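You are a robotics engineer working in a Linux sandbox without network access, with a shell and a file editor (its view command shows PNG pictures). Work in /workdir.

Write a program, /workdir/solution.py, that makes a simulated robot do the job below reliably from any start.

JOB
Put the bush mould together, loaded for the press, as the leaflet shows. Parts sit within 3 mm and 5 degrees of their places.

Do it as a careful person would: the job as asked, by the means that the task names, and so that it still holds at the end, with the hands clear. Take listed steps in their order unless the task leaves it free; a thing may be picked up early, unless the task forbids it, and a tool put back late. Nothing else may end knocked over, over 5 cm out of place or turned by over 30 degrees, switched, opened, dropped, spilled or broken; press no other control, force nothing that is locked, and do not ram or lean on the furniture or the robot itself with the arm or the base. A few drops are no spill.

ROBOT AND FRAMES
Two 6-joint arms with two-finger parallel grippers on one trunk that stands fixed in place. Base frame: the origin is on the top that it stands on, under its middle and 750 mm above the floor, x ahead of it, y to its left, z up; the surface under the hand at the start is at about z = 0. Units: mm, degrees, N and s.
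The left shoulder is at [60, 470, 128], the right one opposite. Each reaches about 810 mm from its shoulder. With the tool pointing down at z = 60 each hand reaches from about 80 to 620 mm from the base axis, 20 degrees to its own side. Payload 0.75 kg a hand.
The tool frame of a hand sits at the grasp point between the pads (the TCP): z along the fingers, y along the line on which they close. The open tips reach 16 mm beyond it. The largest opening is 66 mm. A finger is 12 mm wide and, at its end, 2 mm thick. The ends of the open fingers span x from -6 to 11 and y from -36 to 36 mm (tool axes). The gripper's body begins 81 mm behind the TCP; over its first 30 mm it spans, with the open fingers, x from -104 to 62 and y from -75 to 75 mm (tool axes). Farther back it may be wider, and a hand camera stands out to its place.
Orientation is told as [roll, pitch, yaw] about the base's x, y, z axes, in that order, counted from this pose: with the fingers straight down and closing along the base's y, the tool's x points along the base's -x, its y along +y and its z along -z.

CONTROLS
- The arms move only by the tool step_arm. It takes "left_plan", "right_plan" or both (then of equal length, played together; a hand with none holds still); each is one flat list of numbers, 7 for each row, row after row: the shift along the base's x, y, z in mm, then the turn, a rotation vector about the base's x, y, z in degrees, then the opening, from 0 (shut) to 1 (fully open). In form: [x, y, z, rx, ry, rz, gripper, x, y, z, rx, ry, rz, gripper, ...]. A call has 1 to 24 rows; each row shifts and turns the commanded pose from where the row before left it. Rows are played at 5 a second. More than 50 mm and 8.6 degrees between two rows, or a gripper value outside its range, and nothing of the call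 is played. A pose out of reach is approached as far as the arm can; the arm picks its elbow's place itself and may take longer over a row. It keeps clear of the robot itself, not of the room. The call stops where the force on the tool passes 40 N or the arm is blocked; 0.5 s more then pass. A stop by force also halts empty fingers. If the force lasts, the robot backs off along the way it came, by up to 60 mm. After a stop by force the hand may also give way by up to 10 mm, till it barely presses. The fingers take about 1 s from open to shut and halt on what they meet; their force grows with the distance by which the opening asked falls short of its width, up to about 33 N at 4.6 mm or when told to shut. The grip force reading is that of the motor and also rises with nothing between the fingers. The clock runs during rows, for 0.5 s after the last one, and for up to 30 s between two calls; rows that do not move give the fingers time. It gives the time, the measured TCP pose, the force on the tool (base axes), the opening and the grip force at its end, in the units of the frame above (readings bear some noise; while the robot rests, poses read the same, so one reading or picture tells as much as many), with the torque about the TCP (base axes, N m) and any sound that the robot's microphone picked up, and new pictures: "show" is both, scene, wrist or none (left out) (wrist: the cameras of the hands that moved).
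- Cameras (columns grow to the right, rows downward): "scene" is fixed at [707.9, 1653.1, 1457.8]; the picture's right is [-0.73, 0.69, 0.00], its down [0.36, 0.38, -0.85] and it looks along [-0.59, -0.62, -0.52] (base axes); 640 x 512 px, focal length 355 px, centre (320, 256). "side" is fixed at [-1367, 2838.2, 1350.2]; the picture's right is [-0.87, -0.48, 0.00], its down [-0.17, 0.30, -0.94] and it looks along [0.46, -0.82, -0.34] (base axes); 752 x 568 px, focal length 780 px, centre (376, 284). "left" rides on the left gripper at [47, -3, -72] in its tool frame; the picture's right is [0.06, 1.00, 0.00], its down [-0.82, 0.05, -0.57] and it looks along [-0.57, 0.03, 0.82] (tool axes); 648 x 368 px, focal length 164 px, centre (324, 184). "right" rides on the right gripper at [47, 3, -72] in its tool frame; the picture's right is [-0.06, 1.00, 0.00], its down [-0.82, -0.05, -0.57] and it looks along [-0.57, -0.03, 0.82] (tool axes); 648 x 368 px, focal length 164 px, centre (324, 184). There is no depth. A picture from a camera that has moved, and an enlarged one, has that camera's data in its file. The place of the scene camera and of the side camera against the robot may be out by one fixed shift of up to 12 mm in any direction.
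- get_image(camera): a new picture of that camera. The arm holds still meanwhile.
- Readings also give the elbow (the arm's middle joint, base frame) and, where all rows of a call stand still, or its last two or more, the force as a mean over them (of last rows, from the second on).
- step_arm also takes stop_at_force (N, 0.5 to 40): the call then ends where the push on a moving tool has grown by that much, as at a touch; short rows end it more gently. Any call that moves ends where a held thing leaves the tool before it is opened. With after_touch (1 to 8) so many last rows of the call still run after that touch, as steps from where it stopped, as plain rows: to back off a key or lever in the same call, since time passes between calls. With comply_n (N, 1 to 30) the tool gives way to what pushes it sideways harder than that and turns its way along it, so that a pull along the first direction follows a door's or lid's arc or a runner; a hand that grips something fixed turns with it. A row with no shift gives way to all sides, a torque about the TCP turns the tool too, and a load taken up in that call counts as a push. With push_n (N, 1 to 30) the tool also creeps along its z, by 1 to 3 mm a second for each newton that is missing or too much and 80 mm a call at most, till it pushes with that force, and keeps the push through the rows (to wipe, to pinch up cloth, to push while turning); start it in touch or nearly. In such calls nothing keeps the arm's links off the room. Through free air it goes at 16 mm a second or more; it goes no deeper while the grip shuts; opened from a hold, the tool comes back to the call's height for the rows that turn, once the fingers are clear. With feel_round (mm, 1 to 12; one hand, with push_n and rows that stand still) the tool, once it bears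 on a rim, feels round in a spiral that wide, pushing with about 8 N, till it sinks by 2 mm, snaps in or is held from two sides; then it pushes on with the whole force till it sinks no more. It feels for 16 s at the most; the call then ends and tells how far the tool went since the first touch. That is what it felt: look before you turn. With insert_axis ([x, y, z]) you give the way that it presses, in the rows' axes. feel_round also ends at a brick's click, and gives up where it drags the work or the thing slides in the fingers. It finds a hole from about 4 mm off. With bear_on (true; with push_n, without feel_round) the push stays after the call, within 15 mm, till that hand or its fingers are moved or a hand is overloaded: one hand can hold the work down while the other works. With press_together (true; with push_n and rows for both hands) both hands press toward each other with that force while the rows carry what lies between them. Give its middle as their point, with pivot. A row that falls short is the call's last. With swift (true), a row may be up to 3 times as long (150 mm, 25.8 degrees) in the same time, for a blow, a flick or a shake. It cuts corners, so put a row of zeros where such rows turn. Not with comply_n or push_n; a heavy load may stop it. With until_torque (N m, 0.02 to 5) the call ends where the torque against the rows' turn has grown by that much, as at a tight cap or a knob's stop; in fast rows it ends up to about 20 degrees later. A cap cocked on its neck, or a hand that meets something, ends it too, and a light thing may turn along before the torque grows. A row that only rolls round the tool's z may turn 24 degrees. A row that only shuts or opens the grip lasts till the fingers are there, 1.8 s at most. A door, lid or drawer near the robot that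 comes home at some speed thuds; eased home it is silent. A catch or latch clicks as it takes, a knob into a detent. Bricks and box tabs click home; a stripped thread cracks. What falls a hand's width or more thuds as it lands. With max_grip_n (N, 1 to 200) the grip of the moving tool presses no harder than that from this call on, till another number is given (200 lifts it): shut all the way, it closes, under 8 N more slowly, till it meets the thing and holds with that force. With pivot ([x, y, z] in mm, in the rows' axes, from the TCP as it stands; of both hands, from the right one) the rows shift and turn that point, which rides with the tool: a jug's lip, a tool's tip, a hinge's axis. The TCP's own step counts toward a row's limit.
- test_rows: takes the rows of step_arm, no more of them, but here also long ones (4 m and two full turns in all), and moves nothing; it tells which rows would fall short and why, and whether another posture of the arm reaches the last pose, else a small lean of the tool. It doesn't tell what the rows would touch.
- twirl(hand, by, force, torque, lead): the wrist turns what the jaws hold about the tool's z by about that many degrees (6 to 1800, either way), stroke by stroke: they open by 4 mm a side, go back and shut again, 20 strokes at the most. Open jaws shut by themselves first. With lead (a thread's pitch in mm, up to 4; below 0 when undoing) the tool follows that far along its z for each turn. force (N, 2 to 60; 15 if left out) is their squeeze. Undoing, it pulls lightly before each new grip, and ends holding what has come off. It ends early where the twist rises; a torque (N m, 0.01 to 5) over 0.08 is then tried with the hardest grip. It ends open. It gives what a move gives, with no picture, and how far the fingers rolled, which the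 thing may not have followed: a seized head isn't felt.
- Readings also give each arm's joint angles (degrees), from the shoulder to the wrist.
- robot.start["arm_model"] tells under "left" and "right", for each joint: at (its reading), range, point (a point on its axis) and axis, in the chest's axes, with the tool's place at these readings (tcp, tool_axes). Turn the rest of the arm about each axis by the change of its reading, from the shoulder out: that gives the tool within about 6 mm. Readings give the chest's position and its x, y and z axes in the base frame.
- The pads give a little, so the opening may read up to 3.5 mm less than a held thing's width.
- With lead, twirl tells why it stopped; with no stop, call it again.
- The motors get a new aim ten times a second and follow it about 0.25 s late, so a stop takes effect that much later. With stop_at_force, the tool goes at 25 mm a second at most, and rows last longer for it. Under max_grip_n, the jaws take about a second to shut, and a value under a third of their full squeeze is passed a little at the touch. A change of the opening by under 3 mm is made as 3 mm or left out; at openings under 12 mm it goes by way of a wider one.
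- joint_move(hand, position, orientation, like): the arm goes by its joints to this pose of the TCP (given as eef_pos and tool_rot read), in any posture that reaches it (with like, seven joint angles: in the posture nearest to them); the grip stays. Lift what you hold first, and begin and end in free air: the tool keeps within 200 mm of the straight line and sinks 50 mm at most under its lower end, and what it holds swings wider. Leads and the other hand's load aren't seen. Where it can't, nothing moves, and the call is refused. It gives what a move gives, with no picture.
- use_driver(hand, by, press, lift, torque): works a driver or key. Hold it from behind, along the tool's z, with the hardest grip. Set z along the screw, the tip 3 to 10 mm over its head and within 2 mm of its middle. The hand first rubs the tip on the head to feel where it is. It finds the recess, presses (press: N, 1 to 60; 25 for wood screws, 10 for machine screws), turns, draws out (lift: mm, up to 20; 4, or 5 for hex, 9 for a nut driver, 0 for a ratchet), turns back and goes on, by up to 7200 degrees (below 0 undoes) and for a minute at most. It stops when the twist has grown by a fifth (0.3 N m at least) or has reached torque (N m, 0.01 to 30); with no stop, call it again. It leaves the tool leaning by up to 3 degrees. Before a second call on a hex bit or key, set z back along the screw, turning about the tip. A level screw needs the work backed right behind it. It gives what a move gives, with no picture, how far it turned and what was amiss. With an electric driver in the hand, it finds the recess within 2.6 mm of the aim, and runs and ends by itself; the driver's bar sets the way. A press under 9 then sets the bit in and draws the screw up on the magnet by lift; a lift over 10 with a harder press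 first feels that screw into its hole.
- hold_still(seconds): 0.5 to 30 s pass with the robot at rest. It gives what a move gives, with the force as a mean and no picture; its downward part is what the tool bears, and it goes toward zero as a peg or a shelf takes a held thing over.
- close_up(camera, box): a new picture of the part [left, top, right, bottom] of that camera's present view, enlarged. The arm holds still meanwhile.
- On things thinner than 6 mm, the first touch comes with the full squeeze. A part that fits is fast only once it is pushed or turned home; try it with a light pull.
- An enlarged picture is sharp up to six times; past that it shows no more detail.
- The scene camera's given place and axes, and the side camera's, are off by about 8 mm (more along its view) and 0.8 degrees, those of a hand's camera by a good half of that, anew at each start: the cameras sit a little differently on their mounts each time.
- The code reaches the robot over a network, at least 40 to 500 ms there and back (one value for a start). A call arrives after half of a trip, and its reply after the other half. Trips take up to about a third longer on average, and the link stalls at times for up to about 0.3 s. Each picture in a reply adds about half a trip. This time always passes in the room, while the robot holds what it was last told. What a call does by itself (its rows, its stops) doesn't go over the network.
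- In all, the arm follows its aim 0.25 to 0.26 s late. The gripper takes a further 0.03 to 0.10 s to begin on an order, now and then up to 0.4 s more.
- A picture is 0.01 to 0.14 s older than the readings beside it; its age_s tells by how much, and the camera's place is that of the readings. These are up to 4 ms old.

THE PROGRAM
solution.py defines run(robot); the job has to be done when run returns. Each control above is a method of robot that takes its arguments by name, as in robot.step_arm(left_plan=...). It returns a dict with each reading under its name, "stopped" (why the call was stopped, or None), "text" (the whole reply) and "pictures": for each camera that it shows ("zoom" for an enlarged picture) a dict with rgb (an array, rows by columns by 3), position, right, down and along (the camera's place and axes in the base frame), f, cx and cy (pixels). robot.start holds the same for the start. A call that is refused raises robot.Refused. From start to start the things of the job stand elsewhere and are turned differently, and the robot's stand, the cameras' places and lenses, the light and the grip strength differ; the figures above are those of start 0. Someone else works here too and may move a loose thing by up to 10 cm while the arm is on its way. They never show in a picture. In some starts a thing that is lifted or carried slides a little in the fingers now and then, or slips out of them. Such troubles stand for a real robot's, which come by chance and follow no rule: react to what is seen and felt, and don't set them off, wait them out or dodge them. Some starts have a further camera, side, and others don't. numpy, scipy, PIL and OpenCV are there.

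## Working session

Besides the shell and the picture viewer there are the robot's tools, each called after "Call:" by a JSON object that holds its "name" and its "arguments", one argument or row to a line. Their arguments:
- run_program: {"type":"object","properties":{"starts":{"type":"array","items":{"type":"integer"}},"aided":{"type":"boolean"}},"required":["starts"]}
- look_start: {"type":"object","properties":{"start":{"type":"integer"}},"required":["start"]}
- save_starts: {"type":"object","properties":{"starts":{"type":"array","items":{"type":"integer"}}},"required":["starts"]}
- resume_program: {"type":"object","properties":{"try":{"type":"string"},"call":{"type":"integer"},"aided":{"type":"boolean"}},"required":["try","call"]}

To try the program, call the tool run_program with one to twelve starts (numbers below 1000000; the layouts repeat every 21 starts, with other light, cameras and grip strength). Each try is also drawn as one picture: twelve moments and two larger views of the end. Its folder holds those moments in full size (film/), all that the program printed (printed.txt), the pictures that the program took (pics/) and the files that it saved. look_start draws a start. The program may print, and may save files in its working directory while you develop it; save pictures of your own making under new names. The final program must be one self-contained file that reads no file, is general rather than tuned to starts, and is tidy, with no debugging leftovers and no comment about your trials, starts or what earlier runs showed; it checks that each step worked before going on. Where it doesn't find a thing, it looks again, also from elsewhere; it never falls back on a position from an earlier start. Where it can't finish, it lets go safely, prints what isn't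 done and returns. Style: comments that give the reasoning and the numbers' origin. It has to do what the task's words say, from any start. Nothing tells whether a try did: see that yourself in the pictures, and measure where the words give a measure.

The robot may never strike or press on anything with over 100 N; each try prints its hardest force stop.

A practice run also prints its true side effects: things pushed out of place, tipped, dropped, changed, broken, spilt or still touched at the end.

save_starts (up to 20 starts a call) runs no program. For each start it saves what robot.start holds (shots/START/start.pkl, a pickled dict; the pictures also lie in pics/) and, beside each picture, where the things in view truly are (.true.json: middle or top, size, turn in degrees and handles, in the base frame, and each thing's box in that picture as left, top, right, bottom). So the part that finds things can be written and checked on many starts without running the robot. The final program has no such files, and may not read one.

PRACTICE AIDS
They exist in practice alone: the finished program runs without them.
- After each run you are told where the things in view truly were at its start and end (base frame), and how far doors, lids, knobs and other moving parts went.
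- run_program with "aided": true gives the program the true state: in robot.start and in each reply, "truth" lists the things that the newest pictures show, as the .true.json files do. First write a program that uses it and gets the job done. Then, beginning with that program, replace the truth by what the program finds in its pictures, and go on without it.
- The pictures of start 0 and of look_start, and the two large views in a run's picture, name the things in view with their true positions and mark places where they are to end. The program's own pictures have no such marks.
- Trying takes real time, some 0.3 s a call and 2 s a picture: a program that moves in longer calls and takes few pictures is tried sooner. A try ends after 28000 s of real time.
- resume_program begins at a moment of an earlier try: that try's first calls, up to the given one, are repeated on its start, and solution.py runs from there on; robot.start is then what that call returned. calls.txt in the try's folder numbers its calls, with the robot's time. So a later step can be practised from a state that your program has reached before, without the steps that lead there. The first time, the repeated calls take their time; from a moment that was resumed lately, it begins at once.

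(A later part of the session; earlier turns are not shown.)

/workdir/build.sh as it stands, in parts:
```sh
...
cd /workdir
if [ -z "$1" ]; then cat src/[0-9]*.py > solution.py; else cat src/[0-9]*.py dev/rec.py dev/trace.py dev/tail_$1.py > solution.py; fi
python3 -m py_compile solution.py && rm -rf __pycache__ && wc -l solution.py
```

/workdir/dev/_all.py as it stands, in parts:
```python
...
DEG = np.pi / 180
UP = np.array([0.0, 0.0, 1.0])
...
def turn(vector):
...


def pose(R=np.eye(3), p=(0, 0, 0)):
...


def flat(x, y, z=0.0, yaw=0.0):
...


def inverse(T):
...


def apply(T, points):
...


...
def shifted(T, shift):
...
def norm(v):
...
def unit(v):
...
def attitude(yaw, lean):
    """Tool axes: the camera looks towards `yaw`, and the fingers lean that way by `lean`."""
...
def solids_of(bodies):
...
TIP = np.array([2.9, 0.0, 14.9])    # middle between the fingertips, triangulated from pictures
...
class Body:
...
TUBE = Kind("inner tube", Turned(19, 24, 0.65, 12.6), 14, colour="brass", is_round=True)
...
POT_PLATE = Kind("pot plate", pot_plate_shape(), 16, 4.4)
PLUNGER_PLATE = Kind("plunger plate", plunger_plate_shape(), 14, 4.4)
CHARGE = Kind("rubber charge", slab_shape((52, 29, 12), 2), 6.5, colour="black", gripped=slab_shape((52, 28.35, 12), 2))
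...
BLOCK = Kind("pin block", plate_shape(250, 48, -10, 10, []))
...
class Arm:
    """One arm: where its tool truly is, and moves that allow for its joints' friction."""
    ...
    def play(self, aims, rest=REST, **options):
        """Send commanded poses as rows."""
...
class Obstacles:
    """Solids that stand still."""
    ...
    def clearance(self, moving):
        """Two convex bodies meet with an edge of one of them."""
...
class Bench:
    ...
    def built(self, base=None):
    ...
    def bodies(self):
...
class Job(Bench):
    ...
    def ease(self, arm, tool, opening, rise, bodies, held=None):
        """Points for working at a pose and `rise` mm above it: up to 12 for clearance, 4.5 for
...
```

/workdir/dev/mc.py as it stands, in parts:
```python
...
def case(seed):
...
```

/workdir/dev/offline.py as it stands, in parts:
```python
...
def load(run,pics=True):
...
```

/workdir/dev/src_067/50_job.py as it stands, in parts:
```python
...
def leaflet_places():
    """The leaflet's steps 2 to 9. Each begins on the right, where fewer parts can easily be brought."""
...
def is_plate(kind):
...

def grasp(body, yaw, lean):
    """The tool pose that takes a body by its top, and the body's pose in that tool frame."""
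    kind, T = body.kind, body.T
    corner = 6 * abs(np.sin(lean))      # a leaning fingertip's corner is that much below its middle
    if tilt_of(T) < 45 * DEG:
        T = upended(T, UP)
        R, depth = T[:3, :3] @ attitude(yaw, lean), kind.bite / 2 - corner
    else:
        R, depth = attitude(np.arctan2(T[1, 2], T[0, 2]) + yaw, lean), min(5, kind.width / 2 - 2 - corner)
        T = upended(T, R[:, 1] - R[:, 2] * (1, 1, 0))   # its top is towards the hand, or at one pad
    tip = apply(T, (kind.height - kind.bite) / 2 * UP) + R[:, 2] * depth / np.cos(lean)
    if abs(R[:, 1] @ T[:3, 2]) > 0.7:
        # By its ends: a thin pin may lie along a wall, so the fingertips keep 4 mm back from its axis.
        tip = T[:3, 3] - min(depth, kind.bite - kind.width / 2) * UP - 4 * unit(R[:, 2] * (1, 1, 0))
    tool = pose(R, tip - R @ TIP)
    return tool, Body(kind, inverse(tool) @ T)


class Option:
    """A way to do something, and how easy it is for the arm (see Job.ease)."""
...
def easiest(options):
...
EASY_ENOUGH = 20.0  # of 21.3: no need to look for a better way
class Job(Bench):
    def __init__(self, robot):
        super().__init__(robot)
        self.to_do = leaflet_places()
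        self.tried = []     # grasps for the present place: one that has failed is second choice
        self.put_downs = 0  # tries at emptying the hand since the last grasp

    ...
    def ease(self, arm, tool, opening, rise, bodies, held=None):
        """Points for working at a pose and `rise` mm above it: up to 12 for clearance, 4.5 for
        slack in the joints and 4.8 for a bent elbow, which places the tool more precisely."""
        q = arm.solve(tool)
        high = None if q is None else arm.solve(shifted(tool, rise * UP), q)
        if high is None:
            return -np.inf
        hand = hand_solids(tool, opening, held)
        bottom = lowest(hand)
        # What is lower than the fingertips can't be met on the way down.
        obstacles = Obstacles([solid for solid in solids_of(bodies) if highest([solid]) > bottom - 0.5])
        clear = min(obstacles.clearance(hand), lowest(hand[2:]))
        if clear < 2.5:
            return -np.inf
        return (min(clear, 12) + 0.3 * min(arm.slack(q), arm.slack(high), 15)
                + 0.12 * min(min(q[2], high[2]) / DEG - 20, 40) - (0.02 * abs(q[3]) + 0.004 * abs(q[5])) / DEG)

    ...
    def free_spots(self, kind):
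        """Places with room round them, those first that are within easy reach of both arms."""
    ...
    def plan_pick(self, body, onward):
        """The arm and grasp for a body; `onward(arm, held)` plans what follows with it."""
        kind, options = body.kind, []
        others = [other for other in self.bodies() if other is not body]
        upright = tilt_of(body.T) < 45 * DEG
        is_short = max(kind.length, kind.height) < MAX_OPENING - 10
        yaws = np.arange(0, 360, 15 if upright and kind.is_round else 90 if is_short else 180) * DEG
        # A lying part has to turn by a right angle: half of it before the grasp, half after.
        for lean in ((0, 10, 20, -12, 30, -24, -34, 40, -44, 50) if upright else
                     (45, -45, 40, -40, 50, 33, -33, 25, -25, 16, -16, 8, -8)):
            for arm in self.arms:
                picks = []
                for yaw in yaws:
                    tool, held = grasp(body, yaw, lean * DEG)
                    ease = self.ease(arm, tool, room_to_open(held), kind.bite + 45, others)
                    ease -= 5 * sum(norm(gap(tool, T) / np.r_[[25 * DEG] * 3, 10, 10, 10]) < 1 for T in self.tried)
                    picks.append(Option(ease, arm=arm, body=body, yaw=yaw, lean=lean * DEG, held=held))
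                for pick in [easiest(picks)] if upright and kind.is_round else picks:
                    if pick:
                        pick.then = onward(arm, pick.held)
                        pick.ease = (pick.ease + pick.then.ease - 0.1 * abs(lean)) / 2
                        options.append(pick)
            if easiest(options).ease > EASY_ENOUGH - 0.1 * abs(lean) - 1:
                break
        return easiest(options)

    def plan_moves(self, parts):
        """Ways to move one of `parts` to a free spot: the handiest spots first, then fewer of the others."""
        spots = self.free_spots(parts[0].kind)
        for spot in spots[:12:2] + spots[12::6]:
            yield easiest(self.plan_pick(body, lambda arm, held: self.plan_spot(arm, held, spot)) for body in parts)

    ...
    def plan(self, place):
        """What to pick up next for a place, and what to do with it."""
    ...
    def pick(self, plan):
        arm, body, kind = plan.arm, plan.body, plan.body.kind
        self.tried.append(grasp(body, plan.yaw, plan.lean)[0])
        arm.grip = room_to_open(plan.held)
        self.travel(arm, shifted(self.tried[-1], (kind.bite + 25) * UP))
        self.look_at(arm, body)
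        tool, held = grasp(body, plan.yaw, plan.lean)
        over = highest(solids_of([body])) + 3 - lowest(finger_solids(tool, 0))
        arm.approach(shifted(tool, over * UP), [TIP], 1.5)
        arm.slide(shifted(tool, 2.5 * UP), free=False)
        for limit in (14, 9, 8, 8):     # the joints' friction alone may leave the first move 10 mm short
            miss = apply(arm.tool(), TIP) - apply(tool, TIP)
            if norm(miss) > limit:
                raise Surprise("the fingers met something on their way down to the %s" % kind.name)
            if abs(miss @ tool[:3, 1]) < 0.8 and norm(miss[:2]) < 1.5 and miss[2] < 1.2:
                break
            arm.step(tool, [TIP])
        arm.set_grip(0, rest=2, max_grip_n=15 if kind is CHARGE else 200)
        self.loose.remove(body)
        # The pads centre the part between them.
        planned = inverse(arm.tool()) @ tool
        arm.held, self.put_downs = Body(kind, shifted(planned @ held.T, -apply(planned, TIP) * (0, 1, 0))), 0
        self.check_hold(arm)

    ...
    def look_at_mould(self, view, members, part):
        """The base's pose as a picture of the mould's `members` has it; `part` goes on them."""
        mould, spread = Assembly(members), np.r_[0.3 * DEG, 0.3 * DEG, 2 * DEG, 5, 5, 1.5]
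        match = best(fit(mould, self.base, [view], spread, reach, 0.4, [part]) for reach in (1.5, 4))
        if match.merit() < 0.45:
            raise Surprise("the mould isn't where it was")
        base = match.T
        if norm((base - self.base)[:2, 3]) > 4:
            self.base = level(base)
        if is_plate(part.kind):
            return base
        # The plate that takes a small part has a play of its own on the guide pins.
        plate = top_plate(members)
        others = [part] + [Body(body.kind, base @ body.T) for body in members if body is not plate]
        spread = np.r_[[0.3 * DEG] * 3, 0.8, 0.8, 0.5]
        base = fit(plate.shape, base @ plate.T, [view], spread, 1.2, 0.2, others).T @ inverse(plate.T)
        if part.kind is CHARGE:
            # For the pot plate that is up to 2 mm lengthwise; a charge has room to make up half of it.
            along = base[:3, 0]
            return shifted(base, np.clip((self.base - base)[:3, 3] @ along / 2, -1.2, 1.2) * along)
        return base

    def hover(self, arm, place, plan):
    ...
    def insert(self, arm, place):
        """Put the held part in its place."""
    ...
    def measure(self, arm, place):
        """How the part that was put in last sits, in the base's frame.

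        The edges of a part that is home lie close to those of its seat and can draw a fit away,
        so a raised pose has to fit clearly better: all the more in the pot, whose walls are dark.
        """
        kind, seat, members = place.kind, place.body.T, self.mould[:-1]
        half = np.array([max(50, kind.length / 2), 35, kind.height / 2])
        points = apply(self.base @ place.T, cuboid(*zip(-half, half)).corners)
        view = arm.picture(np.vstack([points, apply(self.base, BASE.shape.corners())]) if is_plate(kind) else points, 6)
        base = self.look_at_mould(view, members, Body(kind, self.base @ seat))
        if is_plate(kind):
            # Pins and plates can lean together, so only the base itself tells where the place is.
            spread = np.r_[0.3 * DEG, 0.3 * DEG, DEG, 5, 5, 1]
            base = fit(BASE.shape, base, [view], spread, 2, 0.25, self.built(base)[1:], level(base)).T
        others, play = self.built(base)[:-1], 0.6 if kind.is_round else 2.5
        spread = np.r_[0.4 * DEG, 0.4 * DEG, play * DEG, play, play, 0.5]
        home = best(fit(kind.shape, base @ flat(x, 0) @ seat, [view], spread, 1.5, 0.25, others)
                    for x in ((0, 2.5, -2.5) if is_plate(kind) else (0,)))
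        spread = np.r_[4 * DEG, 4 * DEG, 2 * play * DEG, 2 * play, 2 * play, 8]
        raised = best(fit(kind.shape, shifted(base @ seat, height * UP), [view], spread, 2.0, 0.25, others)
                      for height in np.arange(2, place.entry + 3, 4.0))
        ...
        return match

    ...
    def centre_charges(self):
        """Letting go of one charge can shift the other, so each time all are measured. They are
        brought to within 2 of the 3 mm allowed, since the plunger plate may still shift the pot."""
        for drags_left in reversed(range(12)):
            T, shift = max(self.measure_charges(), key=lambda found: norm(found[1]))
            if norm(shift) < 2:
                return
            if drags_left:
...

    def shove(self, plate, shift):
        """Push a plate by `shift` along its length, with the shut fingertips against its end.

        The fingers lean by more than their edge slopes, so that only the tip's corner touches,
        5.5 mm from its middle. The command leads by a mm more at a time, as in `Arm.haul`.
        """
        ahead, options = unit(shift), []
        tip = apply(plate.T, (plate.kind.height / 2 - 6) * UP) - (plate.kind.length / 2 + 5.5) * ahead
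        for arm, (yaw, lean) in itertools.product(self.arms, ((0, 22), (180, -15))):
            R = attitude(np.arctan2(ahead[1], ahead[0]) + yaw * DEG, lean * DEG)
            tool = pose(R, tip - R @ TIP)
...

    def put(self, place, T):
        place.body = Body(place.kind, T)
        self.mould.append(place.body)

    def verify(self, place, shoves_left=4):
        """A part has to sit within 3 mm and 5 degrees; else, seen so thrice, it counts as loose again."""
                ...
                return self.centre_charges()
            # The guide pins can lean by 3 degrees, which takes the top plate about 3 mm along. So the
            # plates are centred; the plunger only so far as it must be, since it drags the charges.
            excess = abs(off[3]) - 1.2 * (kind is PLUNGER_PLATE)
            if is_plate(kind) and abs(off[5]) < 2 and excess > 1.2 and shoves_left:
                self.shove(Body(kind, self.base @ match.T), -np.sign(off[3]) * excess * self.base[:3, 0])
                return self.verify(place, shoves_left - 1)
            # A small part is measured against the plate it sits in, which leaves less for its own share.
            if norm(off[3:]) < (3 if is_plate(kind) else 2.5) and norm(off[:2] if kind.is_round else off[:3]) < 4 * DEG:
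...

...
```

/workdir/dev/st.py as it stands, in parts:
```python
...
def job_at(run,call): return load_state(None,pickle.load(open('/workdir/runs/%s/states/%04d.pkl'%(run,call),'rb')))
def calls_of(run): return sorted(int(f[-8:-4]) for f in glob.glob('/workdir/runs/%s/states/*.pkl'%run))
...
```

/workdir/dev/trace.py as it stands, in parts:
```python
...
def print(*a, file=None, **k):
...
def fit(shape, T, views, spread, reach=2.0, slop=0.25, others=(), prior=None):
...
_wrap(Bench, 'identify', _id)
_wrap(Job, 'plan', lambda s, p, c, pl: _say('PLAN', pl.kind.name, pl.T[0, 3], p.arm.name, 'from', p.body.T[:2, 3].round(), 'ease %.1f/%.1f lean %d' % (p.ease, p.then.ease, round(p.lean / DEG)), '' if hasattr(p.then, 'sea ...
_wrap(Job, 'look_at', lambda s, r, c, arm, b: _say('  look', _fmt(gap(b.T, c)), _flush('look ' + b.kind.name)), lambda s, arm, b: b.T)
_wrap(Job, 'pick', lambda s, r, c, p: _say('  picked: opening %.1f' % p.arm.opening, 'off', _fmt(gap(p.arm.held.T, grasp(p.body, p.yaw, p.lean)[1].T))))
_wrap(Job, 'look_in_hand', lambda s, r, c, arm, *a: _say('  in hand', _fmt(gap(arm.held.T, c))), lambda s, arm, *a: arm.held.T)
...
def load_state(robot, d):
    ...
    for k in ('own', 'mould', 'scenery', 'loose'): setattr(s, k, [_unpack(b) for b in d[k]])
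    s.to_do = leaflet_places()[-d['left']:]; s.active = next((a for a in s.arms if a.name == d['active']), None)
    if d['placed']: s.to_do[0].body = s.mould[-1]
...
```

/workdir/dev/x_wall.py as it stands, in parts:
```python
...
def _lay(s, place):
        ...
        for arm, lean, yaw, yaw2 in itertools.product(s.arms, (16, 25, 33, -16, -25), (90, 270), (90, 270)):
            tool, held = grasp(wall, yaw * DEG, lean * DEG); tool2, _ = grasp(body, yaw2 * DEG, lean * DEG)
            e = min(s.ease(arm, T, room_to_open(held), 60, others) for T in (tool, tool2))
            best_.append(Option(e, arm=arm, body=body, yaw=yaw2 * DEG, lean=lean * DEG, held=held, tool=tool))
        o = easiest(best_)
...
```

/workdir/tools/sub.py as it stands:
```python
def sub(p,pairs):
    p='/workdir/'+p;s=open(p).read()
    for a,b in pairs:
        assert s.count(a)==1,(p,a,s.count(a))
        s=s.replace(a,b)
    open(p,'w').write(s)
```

View /tmp/v.png

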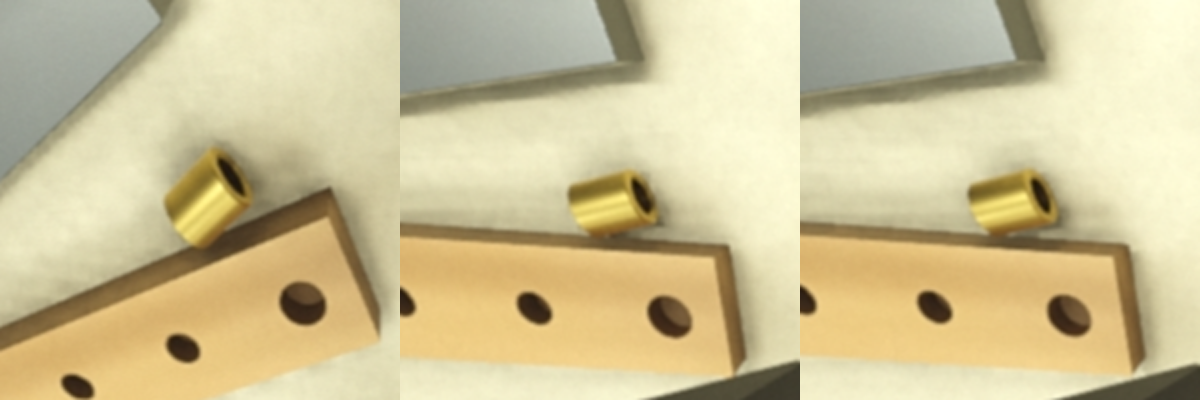

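```bash
cd /workdir/dev; cat > an53.py <<'E'
# which extra freedoms of a grasp reach the lying parts that have no plan?
from mc import *
def case507():
    run='025_start24'
    for c in calls_of(run):
        job=job_at(run,c); pl=job.to_do[0]
        if pl.kind is TUBE and pl.T[0,3]<-1: break
    b=[x for x in job.loose if x.kind is TUBE][0]
    d=job.base[:2,3]-(307,-39)
    b.T=flat(*(d+(377,58)),0,106*DEG)@pose(turn([0,np.pi/2,0]),b.kind.width/2*UP)
    blk=[x for x in job.scenery if x.kind is BLOCK][0]; blk.T=flat(*(d+(415,-30)),10,np.pi/2)
    return job,pl,b,dict(seed=-1,kind=b.kind.name,near=Obstacles(solids_of([blk])).clearance(solids_of([b])))
def general(body,ends,yaw,lean,roll,slide,up):
    kind,T=body.kind,body.T
    R=attitude(np.arctan2(T[1,2],T[0,2])+yaw,lean)
    if not ends: R=turn(roll*T[:3,2])@R
    corner=6*abs(np.sin(lean))
    if ends: tip=T[:3,3]-min(5,kind.width/2-2-corner,kind.bite-kind.width/2)*UP+slide*unit(np.cross(T[:3,2],UP))+up*UP
    else: tip=T[:3,3]+slide*T[:3,2]+R[:,2]*(min(5,kind.width/2-2-corner)-up)/np.cos(lean)
    return pose(R,tip-R@TIP)
def probe(seed):
    job,pl,b,d=case507() if seed<0 else case(seed)
    if not b.kind.is_round: return None
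    kind=b.kind; others=[x for x in job.bodies() if x is not b]; res={}
    fam=[]
    L=kind.height/2-4; W=kind.width/2-1
    for lean in (0,8,-8,16,-16,25,-25,35,-35,45,-45):
        for yaw in (0,180):
            for s in (-L,0,L):
                for roll in (0,15,-15): fam.append(('across'+(' roll' if roll else ''),False,yaw,lean,roll,s,0))
            if kind.height<50:
                for s in (-W,-4,4,W):
                    for up in (0,kind.width/4+1): fam.append(('ends'+(' far' if abs(s)>4 else '')+(' up' if up else ''),True,yaw+90,lean,0,s,up))
    for name,ends,yaw,lean,roll,s,up in fam:
        tool=general(b,ends,yaw*DEG,lean*DEG,roll*DEG,s,up)
        for m in (10,6):
            k=name+(' narrow' if m<10 else '')
            if k in res: continue
            for arm in job.arms:
                if job.ease(arm,tool,(kind.height if ends else kind.width)+m,kind.bite+45,others)>-np.inf: res[k]=(lean,round(s))
    return d['seed'],d['kind'],d['near'],res
if __name__=='__main__':
    seeds=[-1]+[d['seed'] for d in pickle.load(open('/tmp/mc2.pkl','rb')) if d['how']=='NONE']
    with mp.Pool(2) as P:
        for r in P.imap(probe,seeds):
            if r: print(*r,flush=True)
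E
time python3 an53.py
```

```text
-1 inner tube 1.5603656187819865 {'ends far': (0, -8), 'ends far narrow': (0, -8), 'ends far up': (0, -8), 'ends far up narrow': (0, -8)}
2 core pin [(0.7, 'pin block'), (25.0, "arm's foot")] {}
34 core pin [(1.4, 'mould base'), (12.1, 'pin block')] {'across': (0, 0), 'across narrow': (0, 0), 'across roll': (0, 0), 'across roll narrow': (0, 0)}
44 core pin [(0.7, 'pin block'), (12.6, 'mould base')] {'across roll': (0, 0), 'across roll narrow': (0, 0), 'across': (8, 0), 'across narrow': (8, 0)}
78 inner tube [(5.2, 'mould base'), (14.6, 'pin block')] {'across roll narrow': (16, -8)}
113 guide pin [(1.1, 'mould base'), (25.0, "arm's foot")] {'across roll': (0, -40), 'across roll narrow': (0, -40), 'across narrow': (16, -40)}
162 guide pin [(0.8, 'mould base'), (13.2, 'pin block')] {'across narrow': (0, 40), 'across roll': (0, 40), 'across roll narrow': (0, 40), 'across': (16, 40)}
211 guide pin [(0.5, 'pin block'), (3.6, 'leaflet')] {'across roll': (-16, 40), 'across': (25, 40), 'across narrow': (25, 40), 'across roll narrow': (35, 40)}
214 guide pin [(1.1, 'mould base'), (25.0, "arm's foot")] {'across roll narrow': (0, -40), 'across roll': (8, -40), 'across': (35, -40), 'across narrow': (35, -40)}
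233 guide pin [(2.4, 'pin block'), (25.0, "arm's foot")] {'across roll narrow': (0, 40), 'across roll': (8, 40), 'across narrow': (8, 40), 'across': (25, 40)}
244 guide pin [(1.2, 'pin block'), (13.5, 'leaflet')] {'across roll narrow': (0, -40), 'across roll': (0, 40), 'across narrow': (16, -40), 'across': (25, -40)}
246 core pin [(0.5, 'mould base'), (25.0, "arm's foot")] {'across roll narrow': (16, -16), 'across roll': (25, -16), 'ends far up': (35, -5), 'ends narrow': (35, -4), 'ends up narrow': (35, -4)}
250 core pin [(1.0, 'pin block'), (25.0, "arm's foot")] {'ends far up narrow': (25, -5)}
306 guide pin [(0.3, 'pin block'), (8.0, 'mould base')] {'across': (16, 0), 'across narrow': (16, 0), 'across roll': (16, 0), 'across roll narrow': (16, 0)}
356 core pin [(0.4, 'pin block'), (4.7, 'mould base')] {'across': (0, 0), 'across narrow': (0, 0), 'across roll': (0, 0), 'across roll narrow': (0, 0)}
357 core pin [(3.2, 'pin block'), (25.0, "arm's foot")] {}
366 core pin [(0.5, 'pin block'), (25.0, "arm's foot")] {'across roll': (0, 16), 'across roll narrow': (0, 16), 'across': (8, 16), 'across narrow': (8, 16)}
real	0m26.463s
user	0m49.414s
sys	0m0.123s
```

```bash
cd /workdir/tools; python3 - <<'E'
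from sub import sub
sub('src/50_job.py',[
('''def grasp(body, yaw, lean):
    """The tool pose that takes a body by its top, and the body's pose in that tool frame."""
''','''def grasp(body, yaw, lean, share=1.0):
    """The tool pose that takes a body by its top, and the body's pose in that tool frame.

    A lying part in a tight spot is taken at another `share` of the way from its middle to there.
    """
'''),
('''    tip = apply(T, (kind.height - kind.bite) / 2 * UP) + R[:, 2] * depth / np.cos(lean)
    if abs(R[:, 1] @ T[:3, 2]) > 0.7:
        # By its ends: a thin pin may lie along a wall, so the fingertips keep 4 mm back from its axis.
        tip = T[:3, 3] - min(depth, kind.bite - kind.width / 2) * UP - 4 * unit(R[:, 2] * (1, 1, 0))
''','''    tip = apply(T, share * (kind.height - kind.bite) / 2 * UP) + R[:, 2] * depth / np.cos(lean)
    if abs(R[:, 1] @ T[:3, 2]) > 0.7:
        # By its ends: it may lie along a wall, so only half of each 12 mm pad goes on it.
        back = -share * min(kind.width / 2 - 1, 8) * unit(R[:, 2] * (1, 1, 0))
        tip = T[:3, 3] + back - min(depth, kind.bite - kind.width / 2) * UP
'''),
('''        if clear < 2.5:
''','''        if clear < 2.5 or bottom < -0.5:
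'''),
('''        # A lying part has to turn by a right angle: half of it before the grasp, half after.
        for lean in ((0, 10, 20, -12, 30, -24, -34, 40, -44, 50) if upright else
                     (45, -45, 40, -40, 50, 33, -33, 25, -25, 16, -16, 8, -8)):
            for arm in self.arms:
                picks = []
                for yaw in yaws:
                    tool, held = grasp(body, yaw, lean * DEG)
''','''        # A lying part has to turn by a right angle: at best half of it before the grasp, half after.
        shares, leans = (((1,), (0, 10, 20, -12, 30, -24, -34, 40, -44, 50)) if upright else
                         ((1, 1.2, 0, -1.2), (45, -45, 40, -40, 50, 33, -33, 25, -25, 16, -16, 8, -8)))
        for share, lean in itertools.product(shares, leans):
            cost = 0.1 * (abs(lean) if upright else 45 + abs(45 - abs(lean))) + 5 * (share != 1)
            for arm in self.arms:
                picks = []
                for yaw in yaws:
                    tool, held = grasp(body, yaw, lean * DEG, share)
'''),
('''picks.append(Option(ease, arm=arm, body=body, yaw=yaw, lean=lean * DEG, held=held))''',
 '''picks.append(Option(ease, arm=arm, body=body, grasp=(yaw, lean * DEG, share), held=held))'''),
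('''                        pick.ease = (pick.ease + pick.then.ease - 0.1 * abs(lean)) / 2
''','''                        pick.ease = (pick.ease + pick.then.ease - cost) / 2
'''),
('''            if easiest(options).ease > EASY_ENOUGH - 0.1 * abs(lean) - 1:
''','''            if easiest(options).ease > EASY_ENOUGH - cost - 1:
'''),
('''        spots = self.free_spots(parts[0].kind)
''','''        parts = [body for body in parts if self.plan_pick(body, lambda arm, held: Option(EASY_ENOUGH))]
        spots = self.free_spots(parts[0].kind) if parts else []
'''),
("self.tried.append(grasp(body, plan.yaw, plan.lean)[0])","self.tried.append(grasp(body, *plan.grasp)[0])"),
("tool, held = grasp(body, plan.yaw, plan.lean)","tool, held = grasp(body, *plan.grasp)"),
('''        base = fit(plate.shape, base @ plate.T, [view], spread, 1.2, 0.2, others).T @ inverse(plate.T)
        if part.kind is CHARGE:
            # For the pot plate that is up to 2 mm lengthwise; a charge has room to make up half of it.
            along = base[:3, 0]
            return shifted(base, np.clip((self.base - base)[:3, 3] @ along / 2, -1.2, 1.2) * along)
        return base
''','''        return fit(plate.shape, base @ plate.T, [view], spread, 1.2, 0.2, others).T @ inverse(plate.T)
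'''),
('''        """How the part that was put in last sits, in the base's frame.
''','''        """How the part at a place sits, in the base's frame.
'''),
('''        kind, seat, members = place.kind, place.body.T, self.mould[:-1]
''','''        kind, seat, members = place.kind, place.body.T, [body for body in self.mould if body is not place.body]
'''),
('''        others, play = self.built(base)[:-1], 0.6 if kind.is_round else 2.5
''','''        others, play = [Body(body.kind, base @ body.T) for body in members], 0.6 if kind.is_round else 2.5
'''),
('''brought to within 2 of the 3 mm allowed, since the plunger plate may still shift the pot."""''',
 '''brought to within 1.5 of the 3 mm allowed; the rest is for the pot plate's own play."""'''),
("            if norm(shift) < 2:\n","            if norm(shift) < 1.5:\n"),
('''        """Push a plate by `shift` along its length, with the shut fingertips against its end.

        The fingers lean by more than their edge slopes, so that only the tip's corner touches,
        5.5 mm from its middle. The command leads by a mm more at a time, as in `Arm.haul`.
        """
        ahead, options = unit(shift), []
        tip = apply(plate.T, (plate.kind.height / 2 - 6) * UP) - (plate.kind.length / 2 + 5.5) * ahead
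        for arm, (yaw, lean) in itertools.product(self.arms, ((0, 22), (180, -15))):
''','''        """Push a plate by `shift` along or across its length, with the shut fingertips.

        The fingers lean by more than their edges slope (19 and 11 degrees), so that only the tip's
        corner touches, 5.5 mm from its middle. The command leads by a mm more at a time, as in `Arm.haul`.
        """
        ahead, options = unit(shift), []
        half = np.abs(ahead @ self.base[:3, :2]) @ (plate.kind.length, plate.kind.width) / 2
        tip = plate.T[:3, 3] - (half + 5.5) * ahead
        for arm, (yaw, lean) in itertools.product(self.arms, ((0, 27), (180, -19))):
'''),
('''    def put(self, place, T):
''','''    def centre_plate(self, arm, place):
        """Shove a plate towards its place, unless it is within 1.1 mm; tells whether it was.

        The guide pins can lean by 3 degrees, which takes a plate 2 mm along, with all that is in it.
        The plunger plate would drag the charges, so it is left to ride on the pot plate.
        """
        if place.kind is PLUNGER_PLATE:
            place = next(done for done in self.places if done.kind is POT_PLATE)
        T = self.measure(arm, place).T
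        shift = (place.body.T - T)[:2, 3]
        if norm(shift) < 1.1:
            return True
        axis = np.argmax(np.abs(shift))
        self.shove(Body(place.kind, self.base @ T), shift[axis] * self.base[:3, axis])
        return False

    def put(self, place, T):
'''),
('''            # The guide pins can lean by 3 degrees, which takes the top plate about 3 mm along. So the
            # plates are centred; the plunger only so far as it must be, since it drags the charges.
            excess = abs(off[3]) - 1.2 * (kind is PLUNGER_PLATE)
            if is_plate(kind) and abs(off[5]) < 2 and excess > 1.2 and shoves_left:
                self.shove(Body(kind, self.base @ match.T), -np.sign(off[3]) * excess * self.base[:3, 0])
                return self.verify(place, shoves_left - 1)
''','''            if is_plate(kind) and abs(off[5]) < 2 and shoves_left and not self.centre_plate(option.arm, place):
                return self.verify(place, shoves_left - 1)
'''),
("def verify(self, place, shoves_left=4)","def verify(self, place, shoves_left=5)"),
('''        self.to_do = leaflet_places()
''','''        self.places = self.to_do = leaflet_places()
'''),
])
sub('dev/trace.py',[
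("round(p.lean / DEG)),","round(p.grasp[1] / DEG)), 'share', p.grasp[2],"),
("grasp(p.body, p.yaw, p.lean)","grasp(p.body, *p.grasp)"),
("    s.to_do = leaflet_places()[-d['left']:];","    s.places = leaflet_places()\n    for pl, b in zip(s.places[:-d['left']], s.mould[1:]): pl.body = b\n    s.to_do = s.places[-d['left']:];"),
])
sub('dev/x_wall.py',[
("yaw=yaw2 * DEG, lean=lean * DEG,","grasp=(yaw2 * DEG, lean * DEG, 0.6),"),
("grasp(wall, yaw * DEG, lean * DEG); tool2, _ = grasp(body, yaw2 * DEG, lean * DEG)","grasp(wall, yaw * DEG, lean * DEG, 0.6); tool2, _ = grasp(body, yaw2 * DEG, lean * DEG, 0.6)"),
])
E
cd ../dev; cat > /tmp/c507.py <<'E'
import sys; sys.path.insert(0,'/workdir/dev')
from an53 import *
job,pl,b,d=case507(); t=time.time(); p=job.plan(pl); print(p.arm.name,p.ease,p.then.ease,np.array(p.grasp)/[DEG,DEG,1],p.then.T[:3,3],time.time()-t)
E
python3 /tmp/c507.py; time python3 mc.py /tmp/mc0.pkl /tmp/mc3.pkl
```

```text
('cavity plate', False) {'NONE': 1}
('core pin', True) {'NONE': 3, 'relay': 17, 'blocker': 2}
('guide pin', True) {'NONE': 1, 'direct': 3, 'relay': 6}
('inner tube', True) {'relay': 6, 'blocker': 3, 'NONE': 1}
('outer shell', True) {'relay': 5}
max t 40.5
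2 core pin lying [456.0, 38.0] [(0.7, 'pin block'), (25.0, "arm's foot")] 11.4
78 inner tube lying [313.0, 101.0] [(5.2, 'mould base'), (14.6, 'pin block')] 11.6
113 guide pin lying [373.0, 26.0] [(1.1, 'mould base'), (25.0, "arm's foot")] 7.1
142 cavity plate  [190.0, -67.0] [(0.7, 'mould base'), (25.0, "arm's foot")] 1.3
250 core pin lying [393.0, -112.0] [(1.0, 'pin block'), (25.0, "arm's foot")] 10.8
357 core pin lying [321.0, -67.0] [(3.2, 'pin block'), (25.0, "arm's foot")] 14.2Traceback (most recent call last):
  File "/tmp/c507.py", line 3, in <module>
    job,pl,b,d=case507(); t=time.time(); p=job.plan(pl); print(p.arm.name,p.ease,p.then.ease,np.array(p.grasp)/[DEG,DEG,1],p.then.T[:3,3],time.time()-t)
                                           ~~~~~~~~^^^^
  File "/workdir/dev/_all.py", line 1534, in plan
    raise Surprise("neither arm can bring the %s to its place" % place.kind.name)
offline.Surprise: neither arm can bring the inner tube to its place

real	3m39.953s
user	7m9.755s
sys	0m0.113s
```

```bash
cd /workdir; ls; ls src dev | head -150; wc -l src/*.py; cat /tmp/c507.py
```

```text
build.sh
dev
drag.sh
pics
resume.sh
runs
shots
solution.py
src
start0
tools
dev:
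_all.py
an1.py
an10.py
an11.py
an12.py
an13.py
an14.py
an15.py
an16.py
an17.py
an18.py
an19.py
an2.py
an20.py
an21.py
an22.py
an23.py
an24.py
an25.py
an26.py
an27.py
an28.py
an29.py
an3.py
an30.py
an31.py
an4.py
an40.py
an5.py
an50.py
an51.py
an52.py
an53.py
an6.py
an7.py
an8.py
an9.py
cal_008_start0.pkl
cal_008_start2.pkl
cal_010_start12.pkl
cal_010_start5.pkl
cal_010_start7.pkl
cal_016_start0.pkl
calls.py
exp_head.py
fin.py
final_028.py
final_036.py
final_050.py
final_060.py
final_067.py
fit0.py
lag.py
lib0.py
mc.py
offline.py
picview.py
plun.py
probe.py
probe_stack.py
probe_top.py
rec.py
replay.py
show.py
src_028
src_036
src_050
src_060
src_065
src_067
st.py
stock_008_start0.pkl
stock_008_start2.pkl
stock_010_start12.pkl
stock_010_start5.pkl
stock_010_start7.pkl
t1.py
t2.py
t20.py
t21.py
t22.py
t23.py
t24.py
t25.py
t26.py
t27.py
t28.py
t3.py
t30.py
t31.py
t32.py
t33.py
t34.py
t35.py
t36.py
t37.py
t38.py
t39.py
t4.py
t40.py
t41.py
t42.py
t43.py
t44.py
t4b.py
t4c.py
t4d.py
t5.py
t50.py
t51.py
t52.py
t6.py
t7.py
tail_collect.py
tail_drag.py
tail_empty.py
tail_guard.py
tail_job.py
tail_leaf.py
tail_move.py
tail_noise.py
tail_noise2.py
tail_resume.py
tail_stop.py
tilt.py
trace.py
x_cock.py
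x_drop.py
x_empty.py
x_foreign.py
x_lean.py
x_redo.py
x_wall.py

src:
00_head.py
10_geom.py
15_parts.py
20_vision.py
30_arm.py
35_room.py
40_bench.py
50_job.py
90_run.py
    16 src/00_head.py
   308 src/10_geom.py
    84 src/15_parts.py
   209 src/20_vision.py
   331 src/30_arm.py
    84 src/35_room.py
   266 src/40_bench.py
   701 src/50_job.py
    14 src/90_run.py
  2013 total
import sys; sys.path.insert(0,'/workdir/dev')
from an53 import *
job,pl,b,d=case507(); t=time.time(); p=job.plan(pl); print(p.arm.name,p.ease,p.then.ease,np.array(p.grasp)/[DEG,DEG,1],p.then.T[:3,3],time.time()-t)
```

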